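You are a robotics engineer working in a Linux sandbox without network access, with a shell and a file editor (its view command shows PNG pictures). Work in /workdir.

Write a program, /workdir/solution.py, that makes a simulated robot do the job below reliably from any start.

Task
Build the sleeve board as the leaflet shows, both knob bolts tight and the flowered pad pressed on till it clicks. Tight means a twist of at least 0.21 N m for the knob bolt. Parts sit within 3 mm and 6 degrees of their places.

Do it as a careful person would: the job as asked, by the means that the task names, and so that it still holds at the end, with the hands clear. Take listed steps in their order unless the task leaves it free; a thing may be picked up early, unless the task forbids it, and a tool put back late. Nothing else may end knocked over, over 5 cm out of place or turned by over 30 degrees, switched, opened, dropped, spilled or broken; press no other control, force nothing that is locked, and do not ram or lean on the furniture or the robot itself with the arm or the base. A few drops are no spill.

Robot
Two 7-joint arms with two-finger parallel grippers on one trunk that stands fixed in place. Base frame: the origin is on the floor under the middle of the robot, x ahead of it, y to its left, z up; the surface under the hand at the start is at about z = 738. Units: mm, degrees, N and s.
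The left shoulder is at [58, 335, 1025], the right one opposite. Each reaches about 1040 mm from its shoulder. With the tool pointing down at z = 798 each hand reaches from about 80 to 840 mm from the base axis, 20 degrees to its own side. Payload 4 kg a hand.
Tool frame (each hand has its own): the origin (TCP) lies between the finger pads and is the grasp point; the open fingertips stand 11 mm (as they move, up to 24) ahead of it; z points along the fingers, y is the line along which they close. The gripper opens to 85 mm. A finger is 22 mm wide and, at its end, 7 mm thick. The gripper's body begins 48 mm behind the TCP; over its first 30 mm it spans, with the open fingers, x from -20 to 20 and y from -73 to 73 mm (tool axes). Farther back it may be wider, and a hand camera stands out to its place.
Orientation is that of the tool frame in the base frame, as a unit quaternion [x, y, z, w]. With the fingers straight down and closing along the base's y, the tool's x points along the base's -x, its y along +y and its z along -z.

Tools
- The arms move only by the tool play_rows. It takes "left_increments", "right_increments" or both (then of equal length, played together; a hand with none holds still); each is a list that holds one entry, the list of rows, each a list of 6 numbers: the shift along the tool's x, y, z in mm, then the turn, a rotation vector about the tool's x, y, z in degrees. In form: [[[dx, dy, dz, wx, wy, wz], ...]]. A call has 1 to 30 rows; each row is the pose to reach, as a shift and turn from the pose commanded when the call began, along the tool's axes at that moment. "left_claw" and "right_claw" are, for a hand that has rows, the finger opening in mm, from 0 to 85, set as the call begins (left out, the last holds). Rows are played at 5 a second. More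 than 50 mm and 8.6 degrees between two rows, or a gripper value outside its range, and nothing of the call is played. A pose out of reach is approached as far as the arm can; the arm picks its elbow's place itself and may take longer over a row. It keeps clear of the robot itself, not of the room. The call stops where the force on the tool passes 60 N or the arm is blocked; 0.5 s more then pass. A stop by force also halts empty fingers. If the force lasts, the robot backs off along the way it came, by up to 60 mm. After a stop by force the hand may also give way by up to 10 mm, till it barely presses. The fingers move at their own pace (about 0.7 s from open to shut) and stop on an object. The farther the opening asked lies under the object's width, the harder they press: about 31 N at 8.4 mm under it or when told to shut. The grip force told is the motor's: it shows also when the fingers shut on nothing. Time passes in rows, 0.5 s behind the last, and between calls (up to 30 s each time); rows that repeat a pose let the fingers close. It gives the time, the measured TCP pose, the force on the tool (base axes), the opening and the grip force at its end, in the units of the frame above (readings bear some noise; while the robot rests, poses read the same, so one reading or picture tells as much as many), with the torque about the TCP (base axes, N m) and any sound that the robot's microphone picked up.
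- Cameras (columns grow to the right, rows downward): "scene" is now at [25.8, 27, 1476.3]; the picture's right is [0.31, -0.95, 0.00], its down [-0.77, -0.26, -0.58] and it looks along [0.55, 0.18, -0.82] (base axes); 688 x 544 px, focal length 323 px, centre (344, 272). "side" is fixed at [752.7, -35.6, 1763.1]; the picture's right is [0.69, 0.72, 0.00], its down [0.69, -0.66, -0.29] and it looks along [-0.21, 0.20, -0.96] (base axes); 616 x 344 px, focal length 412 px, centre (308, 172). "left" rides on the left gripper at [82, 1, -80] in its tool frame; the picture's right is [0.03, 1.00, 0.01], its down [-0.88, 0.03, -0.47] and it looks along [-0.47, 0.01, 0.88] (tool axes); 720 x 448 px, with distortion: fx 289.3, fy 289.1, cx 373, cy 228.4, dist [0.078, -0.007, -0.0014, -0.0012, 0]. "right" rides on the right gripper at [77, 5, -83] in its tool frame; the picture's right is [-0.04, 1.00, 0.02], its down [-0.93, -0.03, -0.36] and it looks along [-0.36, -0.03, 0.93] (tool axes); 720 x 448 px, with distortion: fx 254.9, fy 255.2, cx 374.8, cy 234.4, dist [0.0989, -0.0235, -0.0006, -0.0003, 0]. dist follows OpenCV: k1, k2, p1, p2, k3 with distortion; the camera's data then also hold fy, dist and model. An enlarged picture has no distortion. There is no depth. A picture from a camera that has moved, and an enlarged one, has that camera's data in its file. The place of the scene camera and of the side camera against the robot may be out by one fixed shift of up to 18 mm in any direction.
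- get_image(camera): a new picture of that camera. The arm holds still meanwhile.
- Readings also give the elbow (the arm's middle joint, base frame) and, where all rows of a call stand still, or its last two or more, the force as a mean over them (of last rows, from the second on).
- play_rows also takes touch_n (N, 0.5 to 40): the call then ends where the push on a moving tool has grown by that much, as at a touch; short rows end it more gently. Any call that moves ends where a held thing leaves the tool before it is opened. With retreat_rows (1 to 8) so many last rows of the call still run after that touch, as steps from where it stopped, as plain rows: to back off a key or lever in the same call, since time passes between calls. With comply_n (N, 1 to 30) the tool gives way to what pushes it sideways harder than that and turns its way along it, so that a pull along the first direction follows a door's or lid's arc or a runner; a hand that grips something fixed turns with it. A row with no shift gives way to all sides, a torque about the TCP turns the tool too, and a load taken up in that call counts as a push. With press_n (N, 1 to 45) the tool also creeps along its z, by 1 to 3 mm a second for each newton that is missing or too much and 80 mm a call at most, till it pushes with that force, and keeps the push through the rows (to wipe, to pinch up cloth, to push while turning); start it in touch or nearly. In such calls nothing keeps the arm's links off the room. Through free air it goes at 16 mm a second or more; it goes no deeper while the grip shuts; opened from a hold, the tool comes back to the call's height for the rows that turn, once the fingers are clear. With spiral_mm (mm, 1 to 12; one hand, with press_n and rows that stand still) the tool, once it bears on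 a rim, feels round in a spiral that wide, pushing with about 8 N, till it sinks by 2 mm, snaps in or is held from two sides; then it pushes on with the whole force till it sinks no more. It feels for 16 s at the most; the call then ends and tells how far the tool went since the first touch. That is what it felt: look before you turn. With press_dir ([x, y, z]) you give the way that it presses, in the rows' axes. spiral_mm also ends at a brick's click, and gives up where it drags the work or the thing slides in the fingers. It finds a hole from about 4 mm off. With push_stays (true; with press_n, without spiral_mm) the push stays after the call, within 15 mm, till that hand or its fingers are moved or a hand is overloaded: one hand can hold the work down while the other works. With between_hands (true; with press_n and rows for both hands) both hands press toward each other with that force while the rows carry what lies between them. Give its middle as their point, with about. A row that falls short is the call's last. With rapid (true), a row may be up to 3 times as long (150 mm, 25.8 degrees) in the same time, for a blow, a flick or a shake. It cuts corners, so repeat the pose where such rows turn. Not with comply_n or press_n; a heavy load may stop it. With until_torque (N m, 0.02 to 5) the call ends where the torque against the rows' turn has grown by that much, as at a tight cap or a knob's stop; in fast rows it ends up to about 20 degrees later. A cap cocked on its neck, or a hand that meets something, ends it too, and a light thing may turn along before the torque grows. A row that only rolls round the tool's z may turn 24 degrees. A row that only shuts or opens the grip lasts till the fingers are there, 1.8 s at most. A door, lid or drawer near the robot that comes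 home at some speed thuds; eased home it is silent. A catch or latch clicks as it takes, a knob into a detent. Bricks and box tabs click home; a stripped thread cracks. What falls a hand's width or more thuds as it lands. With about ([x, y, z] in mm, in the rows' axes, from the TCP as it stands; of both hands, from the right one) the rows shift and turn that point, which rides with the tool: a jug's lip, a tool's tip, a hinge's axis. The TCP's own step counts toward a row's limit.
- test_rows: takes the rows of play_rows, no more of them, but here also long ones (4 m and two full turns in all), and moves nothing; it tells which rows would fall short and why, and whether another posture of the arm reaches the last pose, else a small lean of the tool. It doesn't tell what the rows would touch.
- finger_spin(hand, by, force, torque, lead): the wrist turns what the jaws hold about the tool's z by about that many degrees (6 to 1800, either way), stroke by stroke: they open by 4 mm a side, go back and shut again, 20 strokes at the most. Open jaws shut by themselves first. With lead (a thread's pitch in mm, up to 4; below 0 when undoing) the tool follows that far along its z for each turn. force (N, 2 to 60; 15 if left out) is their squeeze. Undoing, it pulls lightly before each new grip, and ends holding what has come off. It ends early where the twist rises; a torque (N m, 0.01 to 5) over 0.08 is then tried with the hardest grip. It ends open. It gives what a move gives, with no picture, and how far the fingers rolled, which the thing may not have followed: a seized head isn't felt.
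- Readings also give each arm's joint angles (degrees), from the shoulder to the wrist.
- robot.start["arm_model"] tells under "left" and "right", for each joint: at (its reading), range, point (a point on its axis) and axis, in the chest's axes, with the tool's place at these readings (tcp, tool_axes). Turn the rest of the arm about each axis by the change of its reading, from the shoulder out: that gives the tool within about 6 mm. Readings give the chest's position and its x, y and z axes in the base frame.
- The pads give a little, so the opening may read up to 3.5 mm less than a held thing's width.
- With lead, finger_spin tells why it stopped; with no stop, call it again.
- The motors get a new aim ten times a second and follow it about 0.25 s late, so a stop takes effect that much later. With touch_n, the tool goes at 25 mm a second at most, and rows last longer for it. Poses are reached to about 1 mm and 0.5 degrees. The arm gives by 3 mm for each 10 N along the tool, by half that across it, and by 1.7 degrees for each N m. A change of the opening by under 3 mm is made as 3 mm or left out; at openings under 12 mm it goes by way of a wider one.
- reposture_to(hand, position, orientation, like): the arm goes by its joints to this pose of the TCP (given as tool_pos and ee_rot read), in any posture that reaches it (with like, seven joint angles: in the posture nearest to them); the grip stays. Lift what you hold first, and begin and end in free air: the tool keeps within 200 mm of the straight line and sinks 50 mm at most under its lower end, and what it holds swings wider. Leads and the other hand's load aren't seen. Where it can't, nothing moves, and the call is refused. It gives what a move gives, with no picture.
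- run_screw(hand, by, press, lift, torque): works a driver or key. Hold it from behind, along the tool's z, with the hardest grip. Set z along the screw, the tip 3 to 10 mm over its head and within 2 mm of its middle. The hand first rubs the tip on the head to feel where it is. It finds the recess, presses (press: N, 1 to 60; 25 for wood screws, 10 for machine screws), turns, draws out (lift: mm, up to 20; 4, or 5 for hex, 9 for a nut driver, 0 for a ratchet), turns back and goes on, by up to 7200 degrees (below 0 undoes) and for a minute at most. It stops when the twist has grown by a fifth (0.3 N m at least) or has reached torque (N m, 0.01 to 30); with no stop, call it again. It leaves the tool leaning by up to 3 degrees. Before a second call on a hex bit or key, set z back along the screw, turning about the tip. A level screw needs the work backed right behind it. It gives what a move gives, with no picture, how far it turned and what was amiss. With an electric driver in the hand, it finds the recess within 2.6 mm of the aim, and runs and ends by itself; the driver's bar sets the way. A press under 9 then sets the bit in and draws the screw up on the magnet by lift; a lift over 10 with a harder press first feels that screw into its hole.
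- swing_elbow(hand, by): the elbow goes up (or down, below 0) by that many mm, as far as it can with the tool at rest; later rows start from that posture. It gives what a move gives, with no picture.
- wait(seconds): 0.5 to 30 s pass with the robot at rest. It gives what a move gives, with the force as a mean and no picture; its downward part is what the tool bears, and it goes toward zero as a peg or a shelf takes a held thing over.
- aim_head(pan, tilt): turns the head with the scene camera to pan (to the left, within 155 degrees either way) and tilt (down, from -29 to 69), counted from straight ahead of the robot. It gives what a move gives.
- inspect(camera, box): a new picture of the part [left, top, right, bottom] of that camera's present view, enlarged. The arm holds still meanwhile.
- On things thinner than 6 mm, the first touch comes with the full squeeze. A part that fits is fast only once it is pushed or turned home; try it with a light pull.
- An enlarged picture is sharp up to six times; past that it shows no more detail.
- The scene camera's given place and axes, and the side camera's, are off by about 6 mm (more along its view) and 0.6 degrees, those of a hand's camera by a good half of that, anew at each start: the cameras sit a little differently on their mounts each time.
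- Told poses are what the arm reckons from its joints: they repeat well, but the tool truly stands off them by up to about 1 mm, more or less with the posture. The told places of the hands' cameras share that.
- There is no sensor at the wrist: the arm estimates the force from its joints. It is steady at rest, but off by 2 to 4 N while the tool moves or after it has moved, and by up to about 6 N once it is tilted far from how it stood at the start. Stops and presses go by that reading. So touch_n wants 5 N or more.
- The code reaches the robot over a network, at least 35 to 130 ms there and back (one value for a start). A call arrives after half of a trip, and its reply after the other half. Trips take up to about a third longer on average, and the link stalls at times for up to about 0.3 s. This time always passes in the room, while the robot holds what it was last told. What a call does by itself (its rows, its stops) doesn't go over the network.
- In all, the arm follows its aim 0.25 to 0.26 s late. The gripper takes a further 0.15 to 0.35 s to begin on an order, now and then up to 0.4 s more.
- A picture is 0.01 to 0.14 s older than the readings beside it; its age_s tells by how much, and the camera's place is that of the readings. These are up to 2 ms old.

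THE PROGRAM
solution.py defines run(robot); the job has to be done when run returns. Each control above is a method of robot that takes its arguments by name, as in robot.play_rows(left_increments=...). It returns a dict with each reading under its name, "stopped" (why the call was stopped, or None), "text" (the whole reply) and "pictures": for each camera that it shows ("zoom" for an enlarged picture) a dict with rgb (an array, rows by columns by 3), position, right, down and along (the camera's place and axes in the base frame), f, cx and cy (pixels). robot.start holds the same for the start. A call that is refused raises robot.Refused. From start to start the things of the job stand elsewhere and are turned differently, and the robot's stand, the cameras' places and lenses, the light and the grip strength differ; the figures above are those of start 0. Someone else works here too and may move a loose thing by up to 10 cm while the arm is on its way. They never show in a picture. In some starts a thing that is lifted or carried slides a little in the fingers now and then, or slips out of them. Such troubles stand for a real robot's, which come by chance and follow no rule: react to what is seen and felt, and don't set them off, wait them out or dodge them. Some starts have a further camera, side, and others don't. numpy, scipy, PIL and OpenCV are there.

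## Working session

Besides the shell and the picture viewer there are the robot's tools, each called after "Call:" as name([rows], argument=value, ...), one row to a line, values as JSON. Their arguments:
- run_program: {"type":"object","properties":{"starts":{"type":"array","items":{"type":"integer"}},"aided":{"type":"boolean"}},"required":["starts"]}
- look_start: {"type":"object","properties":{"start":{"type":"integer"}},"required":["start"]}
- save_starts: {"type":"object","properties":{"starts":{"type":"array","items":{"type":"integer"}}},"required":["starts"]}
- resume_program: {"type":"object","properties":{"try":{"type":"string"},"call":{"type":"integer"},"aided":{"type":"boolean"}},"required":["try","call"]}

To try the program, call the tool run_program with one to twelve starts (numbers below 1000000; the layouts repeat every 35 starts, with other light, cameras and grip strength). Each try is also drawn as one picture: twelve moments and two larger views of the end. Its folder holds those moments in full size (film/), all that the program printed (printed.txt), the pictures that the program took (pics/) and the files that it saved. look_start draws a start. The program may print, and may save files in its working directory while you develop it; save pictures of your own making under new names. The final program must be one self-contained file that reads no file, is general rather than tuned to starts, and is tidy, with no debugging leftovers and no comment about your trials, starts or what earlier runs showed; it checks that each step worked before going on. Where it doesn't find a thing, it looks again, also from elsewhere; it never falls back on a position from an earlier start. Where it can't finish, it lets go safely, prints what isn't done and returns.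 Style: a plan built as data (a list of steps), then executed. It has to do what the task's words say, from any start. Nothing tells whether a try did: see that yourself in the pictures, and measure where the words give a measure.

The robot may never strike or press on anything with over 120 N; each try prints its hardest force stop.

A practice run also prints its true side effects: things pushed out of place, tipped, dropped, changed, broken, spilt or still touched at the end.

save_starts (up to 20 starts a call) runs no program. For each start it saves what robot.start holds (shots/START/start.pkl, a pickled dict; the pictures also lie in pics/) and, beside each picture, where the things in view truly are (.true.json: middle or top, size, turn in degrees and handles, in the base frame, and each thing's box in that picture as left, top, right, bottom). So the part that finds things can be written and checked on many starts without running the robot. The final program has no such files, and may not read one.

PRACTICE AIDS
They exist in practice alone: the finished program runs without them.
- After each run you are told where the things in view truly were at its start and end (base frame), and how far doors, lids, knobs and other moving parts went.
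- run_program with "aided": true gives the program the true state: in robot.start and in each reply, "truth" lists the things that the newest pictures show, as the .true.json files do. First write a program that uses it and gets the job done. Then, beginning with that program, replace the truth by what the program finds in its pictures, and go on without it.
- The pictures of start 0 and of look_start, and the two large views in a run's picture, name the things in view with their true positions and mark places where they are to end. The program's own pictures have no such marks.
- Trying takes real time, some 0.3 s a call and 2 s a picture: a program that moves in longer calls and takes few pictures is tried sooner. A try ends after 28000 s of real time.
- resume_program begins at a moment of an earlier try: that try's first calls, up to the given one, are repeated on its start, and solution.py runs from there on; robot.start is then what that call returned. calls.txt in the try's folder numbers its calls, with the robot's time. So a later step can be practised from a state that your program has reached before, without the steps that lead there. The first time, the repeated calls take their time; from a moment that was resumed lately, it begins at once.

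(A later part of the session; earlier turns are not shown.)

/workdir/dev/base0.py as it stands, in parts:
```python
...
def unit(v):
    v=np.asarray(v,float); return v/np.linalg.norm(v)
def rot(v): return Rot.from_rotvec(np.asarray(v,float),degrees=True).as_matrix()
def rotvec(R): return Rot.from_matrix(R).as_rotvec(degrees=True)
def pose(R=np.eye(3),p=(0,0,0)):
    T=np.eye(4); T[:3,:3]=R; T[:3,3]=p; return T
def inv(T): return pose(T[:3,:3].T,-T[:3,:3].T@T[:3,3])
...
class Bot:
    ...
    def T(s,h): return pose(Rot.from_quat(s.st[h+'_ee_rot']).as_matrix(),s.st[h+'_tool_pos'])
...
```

View /tmp/a.png

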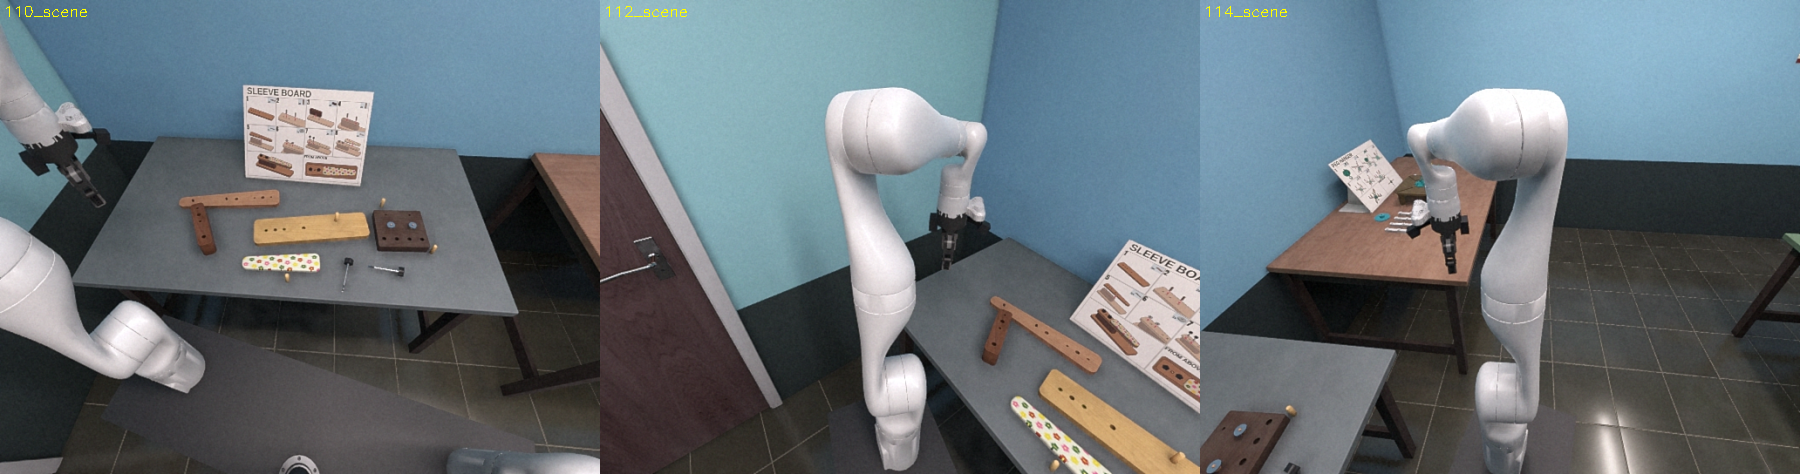

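```bash
cd /workdir; cat > dev/geo.py <<'E'
import numpy as np, cv2, pickle, glob, sys
from scipy.spatial import ConvexHull
from scipy.optimize import least_squares
sys.path.insert(0,'/workdir/dev')
from base0 import rot,rotvec,pose,inv,unit
def outline(x0,x1,w0,w1,r0,r1,inset=0,n=7):
    a=np.arctan2((w0-w1)/2,x1-x0); pts=[]
    def half(x): return w0/2-(x-x0)*np.tan(a)
    for cx,r,t0,t1 in ((x1-r1,r1,0,np.pi/2-a),(x0+r0,r0,np.pi/2-a,np.pi)):
        cy=half(cx)-r/np.cos(a); t=np.linspace(t0,t1,n)
        pts.append(np.c_[cx+(r-inset)*np.cos(t),cy+(r-inset)*np.sin(t)])
    p=np.vstack(pts); return np.vstack([p,p[::-1]*[1,-1]])
def circle(x,y,r,n=24):
    t=np.arange(n)*2*np.pi/n; r=r*(1+(np.pi/n)**2/3); return np.c_[x+r*np.cos(t),y+r*np.sin(t)]
class M:
    def __init__(s): s.V=np.zeros((0,3)); s.rings=[]; s.solids=[]
    def add(s,xy,z):
        i=np.arange(len(s.V),len(s.V)+len(xy)); s.V=np.vstack([s.V,np.c_[xy,np.full(len(xy),z)]]); return i
    def ring(s,xy,z): s.rings.append(s.add(xy,z))
    def solid(s,*lv): s.solids.append(np.concatenate([s.add(*l) for l in lv]))
D={'plank':dict(x0=-40,x1=340,w=100,r=15,h=18,b=30,c=60,d=126,rd=6.3,ri=5.8),
 'riser':dict(x0=-23,x1=155,w=44,r=12,h=60,b=30,c=60,d=126,rd=6.8,rb=4.2),
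 'board':dict(x0=-31,x1=329,w0=75,w1=44,r0=15,r1=19,h=16,b=30,c=60,d=126,rd=6.3,rb=3.6,s0=161,s1=285,rs=4,hs=8),
 'pad':dict(x1=120,w0=65,w1=44,r0=14,r1=19,h=18,e=5),
 'stand':dict(x=80,y=75,r=6,h=32,hx=19,hx2=57,hy=-48,rh=6.6,wx=35,wy=0,wz=45.5,rw=12,bx=35,by=50,rb=3.4),
 'dowel':dict(r=6,h=40,c=1.3,cz=1.5)}
def build(n,d):
    d=type('o',(),d); m=M()
    if n=='plank':
        o=outline(d.x0,d.x1,d.w,d.w,d.r,d.r); m.solid((o,0),(o,d.h)); m.ring(o,d.h)
        for x,r in((0,d.ri),(d.b,d.rd),(d.c,d.ri),(d.d,d.rd)): m.ring(circle(x,0,r),d.h)
    if n=='riser':
        o=outline(d.x0,d.x1,d.w,d.w,d.r,d.r); m.solid((o,0),(o,d.h))
        for x,r in((0,d.rb),(d.b,d.rd),(d.c,d.rb),(d.d,d.rd)): m.ring(circle(x,0,r),d.h)
    if n=='board':
        o=outline(d.x0,d.x1,d.w0,d.w1,d.r0,d.r1); m.solid((o,0),(o,d.h)); m.ring(o,d.h)
        for x,r in((0,d.rb),(d.b,d.rd),(d.c,d.rb),(d.d,d.rd)): m.ring(circle(x,0,r),d.h)
        for x in(d.s0,d.s1): m.solid((circle(x,0,d.rs),d.h),(circle(x,0,d.rs),d.h+d.hs-1),(circle(x,0,d.rs-1),d.h+d.hs))
    if n=='pad':
        o=lambda i:outline(-d.x1,d.x1,d.w0,d.w1,d.r0,d.r1,i); m.solid((o(0),0),*[(o(d.e*(1-np.cos(t))),d.h-d.e+d.e*np.sin(t)) for t in np.linspace(0,np.pi/2,5)])
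    if n=='stand':
        o=outline(-d.x,d.x,2*d.y,2*d.y,d.r,d.r); m.solid((o,0),(o,d.h))
        for k in(-1,1):
            m.ring(circle(k*d.hx,d.hy,d.rh),d.h); m.ring(circle(k*d.hx2,d.hy,d.rh),d.h); m.ring(circle(k*d.bx,d.by,d.rb),d.h); m.ring(circle(k*d.wx,d.wy,d.rw),d.wz)
    if n=='dowel':
        m.solid((circle(0,0,d.r-d.c),0),(circle(0,0,d.r),d.cz),(circle(0,0,d.r),d.h-d.cz),(circle(0,0,d.r-d.c),d.h))
    return m
def load(run):
    log,shots=pickle.load(open(run+'/log.pkl','rb'))
    fs=[f for f in sorted(glob.glob(run+'/pics/*.png')) if '/000_' not in f]
    assert len(fs)==len(shots)
    for s,f in zip(shots,fs):
        s['rgb']=cv2.imread(f)[:,:,::-1].copy(); s['img']=cv2.GaussianBlur(np.sqrt(s['rgb'].astype(np.float32)+4)*16,(0,0),0.9)
        u,_,vt=np.linalg.svd(np.c_[s['right'],s['down'],s['along']]); s['C']=pose(u@vt,s['position'])
    return log,shots
def ap(T,P): return P@T[:3,:3].T+T[:3,3]
def proj(s,Pc): return Pc[:,:2]/Pc[:,2:]*s['f']+[s['cx']-0.5,s['cy']-0.5]
def tw(x): return pose(rot(x[3:]),x[:3])
def samples(s,m,Tc,step=5):
    uv=proj(s,ap(Tc,m.V)); E=[]
    for r in m.rings: E+=list(zip(r,np.roll(r,-1)))
    for so in m.solids:
        h=so[cv2.convexHull(uv[so].astype(np.float32),returnPoints=False)[:,0]]; E+=list(zip(h,np.roll(h,-1)))
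    I=[];J=[];t=[]
    for i,j in E:
        L=np.linalg.norm(uv[i]-uv[j])
        if L<0.5: continue
        n=min(300,max(1,int(round(L/step)))); I+=[i]*n; J+=[j]*n; t+=list((np.arange(n)+.5)/n)
    I,J,t=np.array(I),np.array(J),np.array(t)[:,None]
    Pc=ap(Tc,m.V[I]*(1-t)+m.V[J]*t); p=proj(s,Pc); d=uv[J]-uv[I]; nrm=np.c_[d[:,1],-d[:,0]]/np.linalg.norm(d,axis=1)[:,None]
    H,W=s['rgb'].shape[:2]; ok=(p[:,0]>8)&(p[:,0]<W-8)&(p[:,1]>8)&(p[:,1]<H-8)&(Pc[:,2]>30)
    Tt=inv(s['C'])@s['Tl' if s['cam']=='left' else 'Tr']
    for k in(-1,1):
        F=np.array([[x,k*y,z] for x in(-16,16) for y,z in((38,16),(55,16),(38,-35),(75,-35))],float)
        hull=cv2.convexHull(proj(s,ap(Tt,F)).astype(np.float32)); ok&=np.array([cv2.pointPolygonTest(hull,(float(a),float(b)),False)<0 for a,b in p])
    return I[ok],J[ok],t[ok],p[ok],nrm[ok]
def measure(s,p,n,R):
    k=np.arange(-R-1,R+1.01,0.5); q=(p[:,None]+n[:,None]*k[None,:,None]).astype(np.float32)
    pr=cv2.remap(s['img'],q[...,0],q[...,1],cv2.INTER_CUBIC,borderMode=cv2.BORDER_REPLICATE)
    g=np.linalg.norm(pr[:,2:]-pr[:,:-2],axis=2); k=k[1:-1]
    pk=(g[:,1:-1]>=g[:,2:])&(g[:,1:-1]>=g[:,:-2]); sc=g[:,1:-1]*pk*np.exp(-0.5*(k[1:-1]/R)**2); j=sc.argmax(1)+1; a=np.arange(len(p))
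    g0,g1,g2=g[a,j-1],g[a,j],g[a,j+1]; off=k[j]+0.25*(g0-g2)/np.minimum(g0-2*g1+g2,-1e-6)
    return p+n*off[:,None],np.where(sc.max(1)>0,np.clip((g1-1.5)/6,0,1),0)
def solve(shots,x,names,Rs,free):
    # x: dict of param arrays
    def dims(n,x): return dict(zip(D[n],x['d_'+n]))
    def Tc(s,x):
        p=x['p_'+s['tag']]; return inv(s['C']@tw(x['c_'+s['cam']]))@pose(p=x['v%d'%s['n']][:3])@pose(rot([0,0,p[3]]),p[:3])@pose(rot(x['v%d'%s['n']][3:]))
    sh=[s for s in shots if s['tag'] in names]
    for R in Rs:
        ms={n:build(n,dims(n,x)) for n in names}; obs=[]
        for s in sh:
            I,J,t,p,n=samples(s,ms[s['tag']],Tc(s,x)); q,w=measure(s,p,n,R); obs.append((I,J,t,q,n,w))
        keys=[k for k in x if free(k) is not None and (k[0]!='v' or int(k[1:]) in[s['n'] for s in sh])]; off=dict(zip(keys,np.cumsum([0]+[len(x[k]) for k in keys]))); N=sum(len(x[k]) for k in keys)
        for it in range(2):
            A=np.zeros((N,N)); bb=np.zeros(N); Vs={}
            for n in names:
                Vs[n]=[build(n,dims(n,x)).V]
                if 'd_'+n in keys:
                    for i in range(len(D[n])):
                        x['d_'+n][i]+=1e-3; Vs[n].append(build(n,dims(n,x)).V); x['d_'+n][i]-=1e-3
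            for s,(I,J,t,q,n,w) in zip(sh,obs):
                f=lambda V:((proj(s,ap(Tc(s,x),V[I]*(1-t)+V[J]*t))-q)*n).sum(1)
                V=Vs[s['tag']]; r=f(V[0]); cols=[];idx=[]
                for k in('p_'+s['tag'],'c_'+s['cam'],'v%d'%s['n']):
                    if k in keys:
                        for i in range(len(x[k])):
                            x[k][i]+=1e-3; cols.append((f(V[0])-r)/1e-3); x[k][i]-=1e-3; idx.append(off[k]+i)
                for i,v in enumerate(V[1:]): cols.append((f(v)-r)/1e-3); idx.append(off['d_'+s['tag']]+i)
                Jm=np.array(cols).T; ww=w/(1+(r/(0.25*R))**2)**2; A[np.ix_(idx,idx)]+=Jm.T@(Jm*ww[:,None]); bb[idx]+=Jm.T@(ww*r); s['r']=np.median(abs(r[w>0.3])) if (w>.3).any() else -1
            for k in keys:
                sg,x0=free(k); i=off[k]+np.arange(len(x[k])); A[i,i]+=1/np.square(sg); bb[i]+=(x[k]-x0)/np.square(sg)
            dx=-np.linalg.solve(A,bb)
            for k in keys: x[k]+=dx[off[k]:off[k]+len(x[k])]
    for s in sh:
        im=s['rgb'].copy(); p=samples(s,build(s['tag'],dims(s['tag'],x)),Tc(s,x))[3]
        for a,b in p: im[int(round(b)),int(round(a))]=(0,255,0)
        cv2.imwrite('/tmp/fit/%03d.png'%s['n'],im[:,:,::-1])
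    return sh,dict((k,np.sqrt(np.diag(np.linalg.inv(A)))[off[k]:off[k]+len(x[k])]) for k in keys)
if __name__=='__main__':
    np.set_printoptions(precision=2,suppress=True,linewidth=200)
    log,shots=load(sys.argv[1])
    x={'c_left':np.zeros(6),'c_right':np.zeros(6)}
    def P(c,yaw,dx): return np.array([*(np.array([*c,737.3])+rot([0,0,yaw])@[dx,0,0]),yaw],float)
    x.update(p_plank=P((566,159),-67,-148),p_riser=P((447,490),-141,-65),p_board=P((600,473),112,-147),p_pad=P((412,210),108,0),p_stand=P((643,-121),-74,0),p_dowel=P((595,-228),0,0))
    for n in D: x['d_'+n]=np.array(list(D[n].values()),float)*0.989
    for s in shots: x['v%d'%s['n']]=np.zeros(6)
    x0={k:v.copy() for k,v in x.items()}
    sv=np.array([.3,.3,.3,.03,.03,.03])
    def fr(dim):
        def free(k):
            if k[0]=='c': return np.array([3,3,3,.4,.4,.4]),0
            if k[0]=='p': return np.array([5,5,5,3.]),x0[k]
            if k[0]=='d': return np.full(len(x[k]),dim),x0[k]
            if k[0]=='v': return sv,0
        return free
    sh,sg=solve(shots,x,list(D),[24,16,12],fr(0.3))
    sh,sg=solve(shots,x,list(D),[10,8,5,3,2,2],fr(3))
    for k in x:
        if k[0]=='d': print(k,{a:round(float(b),2) for a,b in zip(D[k[2:]],x[k])})
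        elif k[0] in'cp': print(k,x[k],sg[k])
    if len(sys.argv)>2:
        for s in sh: print(s['n'],s['tag'],round(s['r'],2),x['v%d'%s['n']])
    pickle.dump(x,open(sys.argv[1]+'/x.pkl','wb'))
E
mkdir -p /tmp/fit; time python3 dev/geo.py runs/006_start35;python3 dev/geo.py runs/006_start70;  python3 dev/geo.py runs/006_start0 v
```

```text
c_left [ 2.62  0.17 -1.77 -0.05  0.14  0.14] [0.12 0.18 0.33 0.02 0.03 0.03]
c_right [ 2.32  1.13 -5.3  -0.07 -0.05 -0.06] [0.18 0.21 0.57 0.03 0.05 0.08]
p_plank [508.41 295.83 737.52 -67.27] [0.11 0.13 0.3  0.04]
p_riser [ 498.25  531.23  737.79 -141.13] [0.22 0.26 0.63 0.05]
p_board [655.47 335.89 737.69 111.77] [0.17 0.2  0.37 0.04]
p_pad [412.56 209.75 740.04 108.03] [0.16 0.21 0.32 0.05]
p_stand [ 643.55 -121.03  737.34  -73.72] [0.1  0.09 0.45 0.08]
p_dowel [ 595.41 -228.87  737.1     1.23] [0.21 0.24 1.35 2.73]
d_plank {'x0': -39.62, 'x1': 336.59, 'w': 99.21, 'r': 15.12, 'h': 17.64, 'b': 29.73, 'c': 59.4, 'd': 123.7, 'rd': 6.05, 'ri': 3.21}
d_riser {'x0': -21.72, 'x1': 153.9, 'w': 42.99, 'r': 11.08, 'h': 58.45, 'b': 29.67, 'c': 59.4, 'd': 123.68, 'rd': 6.33, 'rb': 3.72}
d_board {'x0': -29.71, 'x1': 326.63, 'w0': 75.37, 'w1': 41.85, 'r0': 17.79, 'r1': 18.06, 'h': 15.4, 'b': 29.7, 'c': 59.36, 'd': 123.67, 'rd': 6.04, 'rb': 3.46, 's0': 158.33, 's1': 277.17, 'rs': 3.69, 'hs': 7.59}
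d_pad {'x1': 118.56, 'w0': 63.79, 'w1': 41.12, 'r0': 15.26, 'r1': 18.97, 'h': 16.0, 'e': 6.23}
d_stand {'x': 78.77, 'y': 73.88, 'r': 4.99, 'h': 29.34, 'hx': 19.72, 'hx2': 59.13, 'hy': -44.36, 'rh': 6.54, 'wx': 34.48, 'wy': -0.01, 'wz': 44.26, 'rw': 12.01, 'bx': 34.63, 'by': 49.69, 'rb': 3.51}
d_dowel {'r': 5.23, 'h': 39.85, 'c': 1.29, 'cz': 0.85}
c_left [ 1.15  1.98  3.96 -0.2   0.07 -0.22] [0.12 0.18 0.31 0.02 0.03 0.04]
c_right [ 0.5  -2.06 -7.78 -0.17 -0.36  0.14] [0.18 0.2  0.59 0.03 0.05 0.08]
p_plank [508.07 295.52 755.23 -67.3 ] [0.11 0.13 0.3  0.04]
p_riser [ 498.16  531.01  737.78 -141.19] [0.23 0.26 0.63 0.06]
p_board [655.18 335.19 753.38 111.75] [0.17 0.2  0.36 0.04]
p_pad [412.35 209.39 742.28 107.99] [0.16 0.23 0.48 0.05]
p_stand [ 643.32 -121.35  737.73  -73.9 ] [0.1  0.09 0.45 0.09]
p_dowel [ 595.13 -229.36  734.24    0.86] [0.21 0.23 0.58 2.04]
d_plank {'x0': -39.6, 'x1': 336.86, 'w': 99.26, 'r': 15.11, 'h': 0.03, 'b': 29.74, 'c': 59.44, 'd': 123.82, 'rd': 6.06, 'ri': 3.21}
d_riser {'x0': -21.82, 'x1': 154.16, 'w': 43.08, 'r': 11.07, 'h': 58.47, 'b': 29.76, 'c': 59.47, 'd': 123.86, 'rd': 6.37, 'rb': 3.76}
d_board {'x0': -29.74, 'x1': 326.43, 'w0': 75.33, 'w1': 41.76, 'r0': 17.81, 'r1': 17.92, 'h': 0.02, 'b': 29.64, 'c': 59.36, 'd': 123.71, 'rd': 6.05, 'rb': 3.47, 's0': 158.35, 's1': 277.13, 'rs': 3.67, 'hs': 7.54}
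d_pad {'x1': 118.69, 'w0': 63.92, 'w1': 41.32, 'r0': 14.65, 'r1': 18.3, 'h': 12.84, 'e': 5.26}
d_stand {'x': 78.93, 'y': 73.95, 'r': 5.03, 'h': 29.23, 'hx': 19.73, 'hx2': 59.19, 'hy': -44.4, 'rh': 6.71, 'wx': 34.51, 'wy': 0.03, 'wz': 44.2, 'rw': 11.89, 'bx': 34.53, 'by': 49.82, 'rb': 3.4}
d_dowel {'r': 5.92, 'h': 40.93, 'c': 0.94, 'cz': 2.18}
c_left [-0.48 -0.01  3.86 -0.09 -0.02 -0.29] [0.12 0.18 0.33 0.02 0.03 0.04]
c_right [-4.17 -1.4  -9.06 -0.13  0.    0.05] [0.19 0.21 0.66 0.03 0.05 0.1 ]
p_plank [508.39 295.58 754.97 -67.28] [0.11 0.13 0.29 0.04]
p_riser [ 497.94  531.    737.88 -141.15] [0.22 0.26 0.64 0.06]
p_board [655.13 335.57 752.82 111.73] [0.17 0.21 0.36 0.04]
p_pad [412.2  209.42 739.82 107.97] [0.17 0.22 0.34 0.05]
p_stand [ 643.28 -121.2   737.36  -73.84] [0.1  0.09 0.56 0.11]
p_dowel [ 591.24 -226.43  734.19    0.64] [0.25 0.25 1.37 2.76]
d_plank {'x0': -39.58, 'x1': 336.5, 'w': 99.16, 'r': 15.06, 'h': 0.01, 'b': 29.71, 'c': 59.39, 'd': 123.72, 'rd': 6.11, 'ri': 3.27}
d_riser {'x0': -21.67, 'x1': 153.66, 'w': 43.09, 'r': 10.97, 'h': 58.19, 'b': 29.64, 'c': 59.28, 'd': 123.51, 'rd': 6.38, 'rb': 3.81}
d_board {'x0': -29.72, 'x1': 326.52, 'w0': 75.28, 'w1': 41.72, 'r0': 17.7, 'r1': 17.79, 'h': 0.03, 'b': 29.66, 'c': 59.37, 'd': 123.68, 'rd': 6.12, 'rb': 3.53, 's0': 158.31, 's1': 277.16, 'rs': 3.74, 'hs': 7.63}
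d_pad {'x1': 118.48, 'w0': 63.71, 'w1': 40.91, 'r0': 15.1, 'r1': 18.61, 'h': 16.32, 'e': 6.7}
d_stand {'x': 79.2, 'y': 74.23, 'r': 5.06, 'h': 29.69, 'hx': 19.81, 'hx2': 59.41, 'hy': -44.53, 'rh': 6.7, 'wx': 34.64, 'wy': 0.05, 'wz': 44.7, 'rw': 11.97, 'bx': 34.78, 'by': 50.02, 'rb': 3.42}
d_dowel {'r': 7.52, 'h': 39.84, 'c': 1.29, 'cz': -0.18}
2 plank 0.06 [-0.03  0.06 -0.14 -0.   -0.   -0.  ]
4 plank 0.06 [-0.36 -0.33  0.16 -0.   -0.01 -0.02]
6 plank 0.09 [-0.04 -0.06 -0.32 -0.01 -0.01  0.01]
8 plank 0.05 [-0.11  0.08 -0.04 -0.    0.01  0.01]
10 plank 0.05 [ 0.08  0.12 -0.12 -0.    0.    0.01]
12 plank 0.05 [ 0.04  0.1   0.31 -0.    0.   -0.  ]
14 plank 0.05 [ 0.09  0.04  0.   -0.   -0.02  0.01]
16 plank 0.08 [ 0.2   0.02  0.04  0.   -0.    0.  ]
18 plank 0.09 [ 0.13 -0.31  0.06  0.   -0.01  0.01]
20 plank 0.1 [ 0.14  0.12  0.04  0.   -0.01 -0.  ]
22 plank 0.06 [-0.13  0.17  0.07 -0.   -0.01  0.01]
24 riser 0.17 [-0.09 -0.09  0.24  0.01  0.    0.01]
26 board 0.07 [ 0.07  0.06  0.11 -0.   -0.    0.  ]
28 board 0.06 [ 0.02  0.08  0.07 -0.   -0.01 -0.01]
30 pad 0.45 [-0.34 -0.15 -0.14 -0.   -0.    0.  ]
32 plank 0.07 [-0.01 -0.    0.24 -0.01 -0.02 -0.02]
34 riser 0.11 [ 0.07 -0.06 -0.17 -0.   -0.   -0.01]
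36 board 0.06 [-0.25 -0.1  -0.05  0.    0.   -0.01]
38 board 0.05 [ 0.01 -0.04  0.09 -0.    0.    0.01]
40 pad 0.26 [-0.07  0.01  0.22  0.    0.    0.01]
42 plank 0.07 [-0.06  0.19 -0.08 -0.    0.01 -0.02]
44 riser 0.17 [ 0.02  0.15 -0.08 -0.   -0.    0.  ]
46 board 0.07 [-0.03  0.09 -0.08  0.    0.   -0.  ]
48 board 0.08 [ 0.19 -0.11 -0.09  0.    0.01  0.01]
50 pad 0.35 [-0.    0.11 -0.22  0.   -0.   -0.  ]
52 plank 0.06 [ 0.06 -0.21 -0.15 -0.   -0.   -0.  ]
54 pad 0.21 [ 0.16  0.08  0.21  0.   -0.    0.  ]
56 pad 0.12 [ 0.26 -0.06 -0.06  0.    0.01 -0.01]
59 stand 0.1 [ 0.03 -0.08 -0.07 -0.01 -0.   -0.  ]
61 stand 0.1 [-0.07  0.23  0.04 -0.   -0.   -0.  ]
63 stand 0.09 [ 0.26  0.12  0.11 -0.   -0.    0.  ]
65 stand 0.09 [ 0.15 -0.09  0.03 -0.   -0.    0.  ]
67 stand 0.09 [ 0.07 -0.01 -0.13 -0.   -0.    0.01]
69 stand 0.1 [-0.01 -0.34  0.09 -0.   -0.   -0.  ]
71 stand 0.1 [ 0.04 -0.01  0.01 -0.   -0.    0.  ]
73 stand 0.08 [ 0.03  0.03 -0.01 -0.    0.   -0.  ]
75 stand 0.09 [-0.26 -0.07  0.1   0.   -0.   -0.  ]
77 stand 0.1 [-0.26 -0.1  -0.11 -0.   -0.01  0.  ]
79 stand 0.1 [ 0.03  0.31 -0.05 -0.   -0.   -0.  ]
83 dowel 0.25 [ 0.03  1.04 -0.17 -0.   -0.    0.  ]
87 dowel 0.48 [ 0.44 -0.43  0.32  0.    0.    0.  ]
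91 dowel 2.83 [-0.49 -0.61 -0.16  0.   -0.   -0.  ]
real	0m6.691s
user	0m6.872s
sys	0m0.314s
```

```bash
cd /workdir; cat > /tmp/k.py <<'E'
import sys,pickle,numpy as np
sys.path.insert(0,'dev')
from base0 import *
np.set_printoptions(precision=1,suppress=True,linewidth=200)
d=pickle.load(open('shots/0/start.pkl','rb'))
log,_=pickle.load(open('runs/006_start0/log.pkl','rb'))
def fk(m,q):
    R=np.eye(3); t=np.array(d['chest position']); P=[];A=[]
    for i in range(7):
        p=np.array(m['point'][i]); a=unit(m['axis'][i]); P.append(R@p+t); A.append(R@a)
        Ri=rot(a*(q[i]-m['at'][i])); t=t+R@(p-Ri@p); R=R@Ri
    return pose(R@np.array(m['tool_axes']).T,R@m['tcp']+t),np.array(P),np.array(A)
def track(m,q,T):
    T0=fk(m,q)[0]; D=inv(T0)@T; w=rotvec(D[:3,:3]); q=np.array(q,float)
    for i in list(range(1,31))+[30]*3:
        Ti=T0@pose(rot(w*i/30),D[:3,3]*i/30); Tc,P,A=fk(m,q)
        J=np.r_[np.cross(A,Tc[:3,3]-P).T,A.T*300]; e=np.r_[Ti[:3,3]-Tc[:3,3],np.radians(rotvec(Ti[:3,:3]@Tc[:3,:3].T))*300]
        q+=np.degrees(J.T@np.linalg.solve(J@J.T+np.eye(6)*100,e))
    return q
def sw(m,q):
    _,P,_=fk(m,q); S,E,W=P[1],P[3],P[5]; u=unit(W-S); up=unit([0,0,1]-u*u[2]); return np.degrees(np.arctan2((E-S)@np.cross(up,u),(E-S)@up))
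prev=d
for n,name,r in log:
    if name!='play_rows': continue
    for h in('left','right'):
        if np.abs(np.array(r[h+'_joint angles'])-prev[h+'_joint angles']).max()>2:
            m=d['arm_model'][h]; T=pose(Rot.from_quat(r[h+'_ee_rot']).as_matrix(),r[h+'_tool_pos']); q=np.array(r[h+'_joint angles']); qp=track(m,prev[h+'_joint angles'],T)
            if n<24 or 56<n<80: print(n,h[0],q,'pred-err',qp-q,'sw %.0f %.0f'%(sw(m,q),sw(m,qp)),'fk %.1f'%np.linalg.norm(fk(m,q)[0][:3,3]-T[:3,3]),(T[:3,3]-r['aim'][:3,3],rotvec(T[:3,:3]@r['aim'][:3,:3].T)) if 'aim' in r else '')
    prev=r
E
python3 /tmp/k.py | sed 's/array//g; s/  */ /g'
```

```text
1 l [-17.3 46.8 -48.6 92.7 39.6 59.1 136.4] pred-err [-0.1 0.2 -0.3 -0.1 0.2 0.2 -0.2] sw 35 35 fk 0.9 (([-0.8, -0.2, -0.4]), ([0., 0., 0.]))
3 l [ -6.7 67.4 -45.5 49.7 31.4 98.1 153.1] pred-err [-0. 0.1 -0.3 0.1 0.3 0. -0.1] sw 43 43 fk 0.5 (([0.6, 0.6, 0.3]), ([-0., -0., 0.]))
5 l [ 7.4 34.9 -26.1 99.1 37.3 54.6 66.9] pred-err [-0.2 0.1 -0.3 0.1 0.2 0.1 -0.3] sw 16 16 fk 0.6 (([-0.7, 0.1, 1.1]), ([-0.1, -0.3, 0.2]))
7 l [ -2. 37.3 -18.7 95.4 14.6 50.2 37.5] pred-err [-0.1 0.1 -0.2 0. 0.1 -0. -0.1] sw 12 12 fk 0.8 (([ 0.7, -0.1, -0.7]), ([ 0. , 0.5, -0.2]))
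9 l [-38.6 30.8 -40.9 111.8 -4.5 32.5 67.3] pred-err [-0.3 0.1 -0.3 -0. 0.1 0. -0. ] sw 21 22 fk 0.6 (([-0.6, -0.9, 0. ]), ([ 0.1, -0. , 0.2]))
11 l [ 7.1 47.2 -3.6 74.3 0. 73.4 -9.6] pred-err [-0.2 0. -0.3 0.1 0.2 -0.1 -0.2] sw 4 4 fk 0.3 (([-0.2, 0. , -0.2]), ([-0.2, 0.1, -0.3]))
13 l [ 38.8 36.8 13. 102.3 21.5 44.6 -46. ] pred-err [-0.1 0. -0.1 -0. 0. 0. -0.1] sw -7 -7 fk 0.2 (([0.4, 0. , 0.1]), ([ 0.2, -0.4, 0.2]))
15 l [-28. 35.7 -30.1 112.5 -8.2 27.6 12.6] pred-err [-0.5 0.1 -0.6 0. 0.6 -0.1 -0.6] sw 18 19 fk 0.6 (([-0. , 0.6, -0.2]), ([-0.2, 0.1, 0.2]))
17 l [ 16.7 33.4 8.9 93.9 -5.7 53.2 -65.5] pred-err [-0.1 0. -0.4 -0.1 0.4 0.1 -0.5] sw -4 -4 fk 0.7 (([ 0.2, -0.7, -0.4]), ([ 0.5, 0.1, -0.3]))
19 l [ 3. 35.8 5.5 98.3 -24.6 49.2 -71.9] pred-err [ 1. -0. 1.4 0.1 -1.1 0.3 0.9] sw -3 -3 fk 0.5 (([ 0.4, -0. , 0.2]), ([-0.2, 0.1, 0.1]))
21 l [ 35.8 20.4 12.5 104.4 18.2 48.3 -75.8] pred-err [-0.3 -0. -0.5 -0.1 0.3 0. -0.2] sw -4 -4 fk 1.1 (([-0.1, 0.2, -0. ]), ([-0.2, -0. , -0. ]))
23 l [-50.1 28.3 -40. 100.2 21. 58.9 2.6] pred-err [ 30.6 -5.8 44. 1.2 -22.9 -3. 21.8] sw 20 -1 fk 0.9 (([-0.6, -0.2, -0.2]), ([ 0.1, -0.2, -0.1]))
57 l [-79.4 10.7 -37. 96.5 6.8 75.1 71. ] pred-err [ 9.4 -1.3 11.7 0.3 -2.6 -0.2 2.8] sw 9 6 fk 0.5 
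58 r [ 7.5 57.9 -32.2 50.6 27.6 77.5 147.5] pred-err [ 0.1 0. 0.1 -0.1 -0.1 0. 0.1] sw -29 -29 fk 0.6 (([ 0.4, 0.7, -0.2]), ([0., 0., 0.]))
60 r [ 16.5 78.3 -30.3 1.9 26.3 111. 161.3] pred-err [-0.1 0.1 -0.1 -0. 0.1 0. 0. ] sw -55 -55 fk 0.8 (([-21.2, -0.4, 11.3]), ([ 0.1, -13.4, -0.2]))
62 r [ 23.3 48.7 -12. 60.7 25.3 73.2 81. ] pred-err [-1.5 0.4 -3.4 -0.1 2.6 0.6 -1.4] sw -10 -13 fk 0.3 (([-1.1, -0.3, 0. ]), ([-0. , -0.1, 0.2]))
64 r [15.1 48.1 -6.1 64.8 4.9 67.5 38.9] pred-err [ 0.1 -0.1 0.3 0.1 -0.2 -0.1 0.1] sw -6 -6 fk 0.7 (([ 0.2, -0.1, -0. ]), ([-0.1, 0.1, -0.1]))
66 r [-11. 35.1 -22.5 92.1 -11.3 40.5 61.9] pred-err [-0. -0. 0. 0. -0.2 -0. 0.2] sw -14 -14 fk 0.1 (([ 0.3, 0.4, -0.4]), ([0. , 0. , 0.3]))
68 r [ 18.5 65.1 5.7 29.1 -9.4 100.3 -16.2] pred-err [-0. 0. 0.2 -0.1 -0.2 0.1 0.1] sw 3 3 fk 0.8 (([ 0.2, -0.3, -0. ]), ([ 0.1, -0.1, -0.2]))
70 r [ 10.2 37.7 4. 93.3 -32.9 41.3 18.1] pred-err [ -7.3 0.4 -11.4 -0.2 10.4 -2.8 -8.2] sw 2 -5 fk 0.6 (([-0.4, -0.9, 0.6]), ([ 0., -0., -0.]))
72 r [ 50.6 52.9 32.8 67.5 -3.6 66.3 -29.2] pred-err [ 0.3 0.2 0.7 -0. -0.6 0. 0.3] sw 25 26 fk 0.5 (([ 0.3, 1.3, -0.4]), ([-0.2, 0.2, -0. ]))
74 r [ 36.1 50.5 34.9 60. -27. 76.4 -65.4] pred-err [ 0.4 0.1 1. 0.1 -0.7 0.3 0.4] sw 27 27 fk 0.8 (([-0. , -1. , -0.2]), ([-0. , -0.3, 0.1]))
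76 r [ 28.4 50.2 34.1 68.1 -43.2 71.6 -79.2] pred-err [-0.3 -0.2 -0.7 -0. 0.5 -0.3 -0.3] sw 26 25 fk 0.6 (([-0.3, 0.5, -0. ]), ([ 0.1, -0. , 0.1]))
78 r [ 57.4 40.8 43.2 73. -9.6 65.8 -61. ] pred-err [-0.4 -0.2 -1. 0.1 0.7 -0.1 -0.5] sw 29 28 fk 1.0 (([ 0. , -0.3, 1.1]), ([0.1, 0.1, 0. ]))
```

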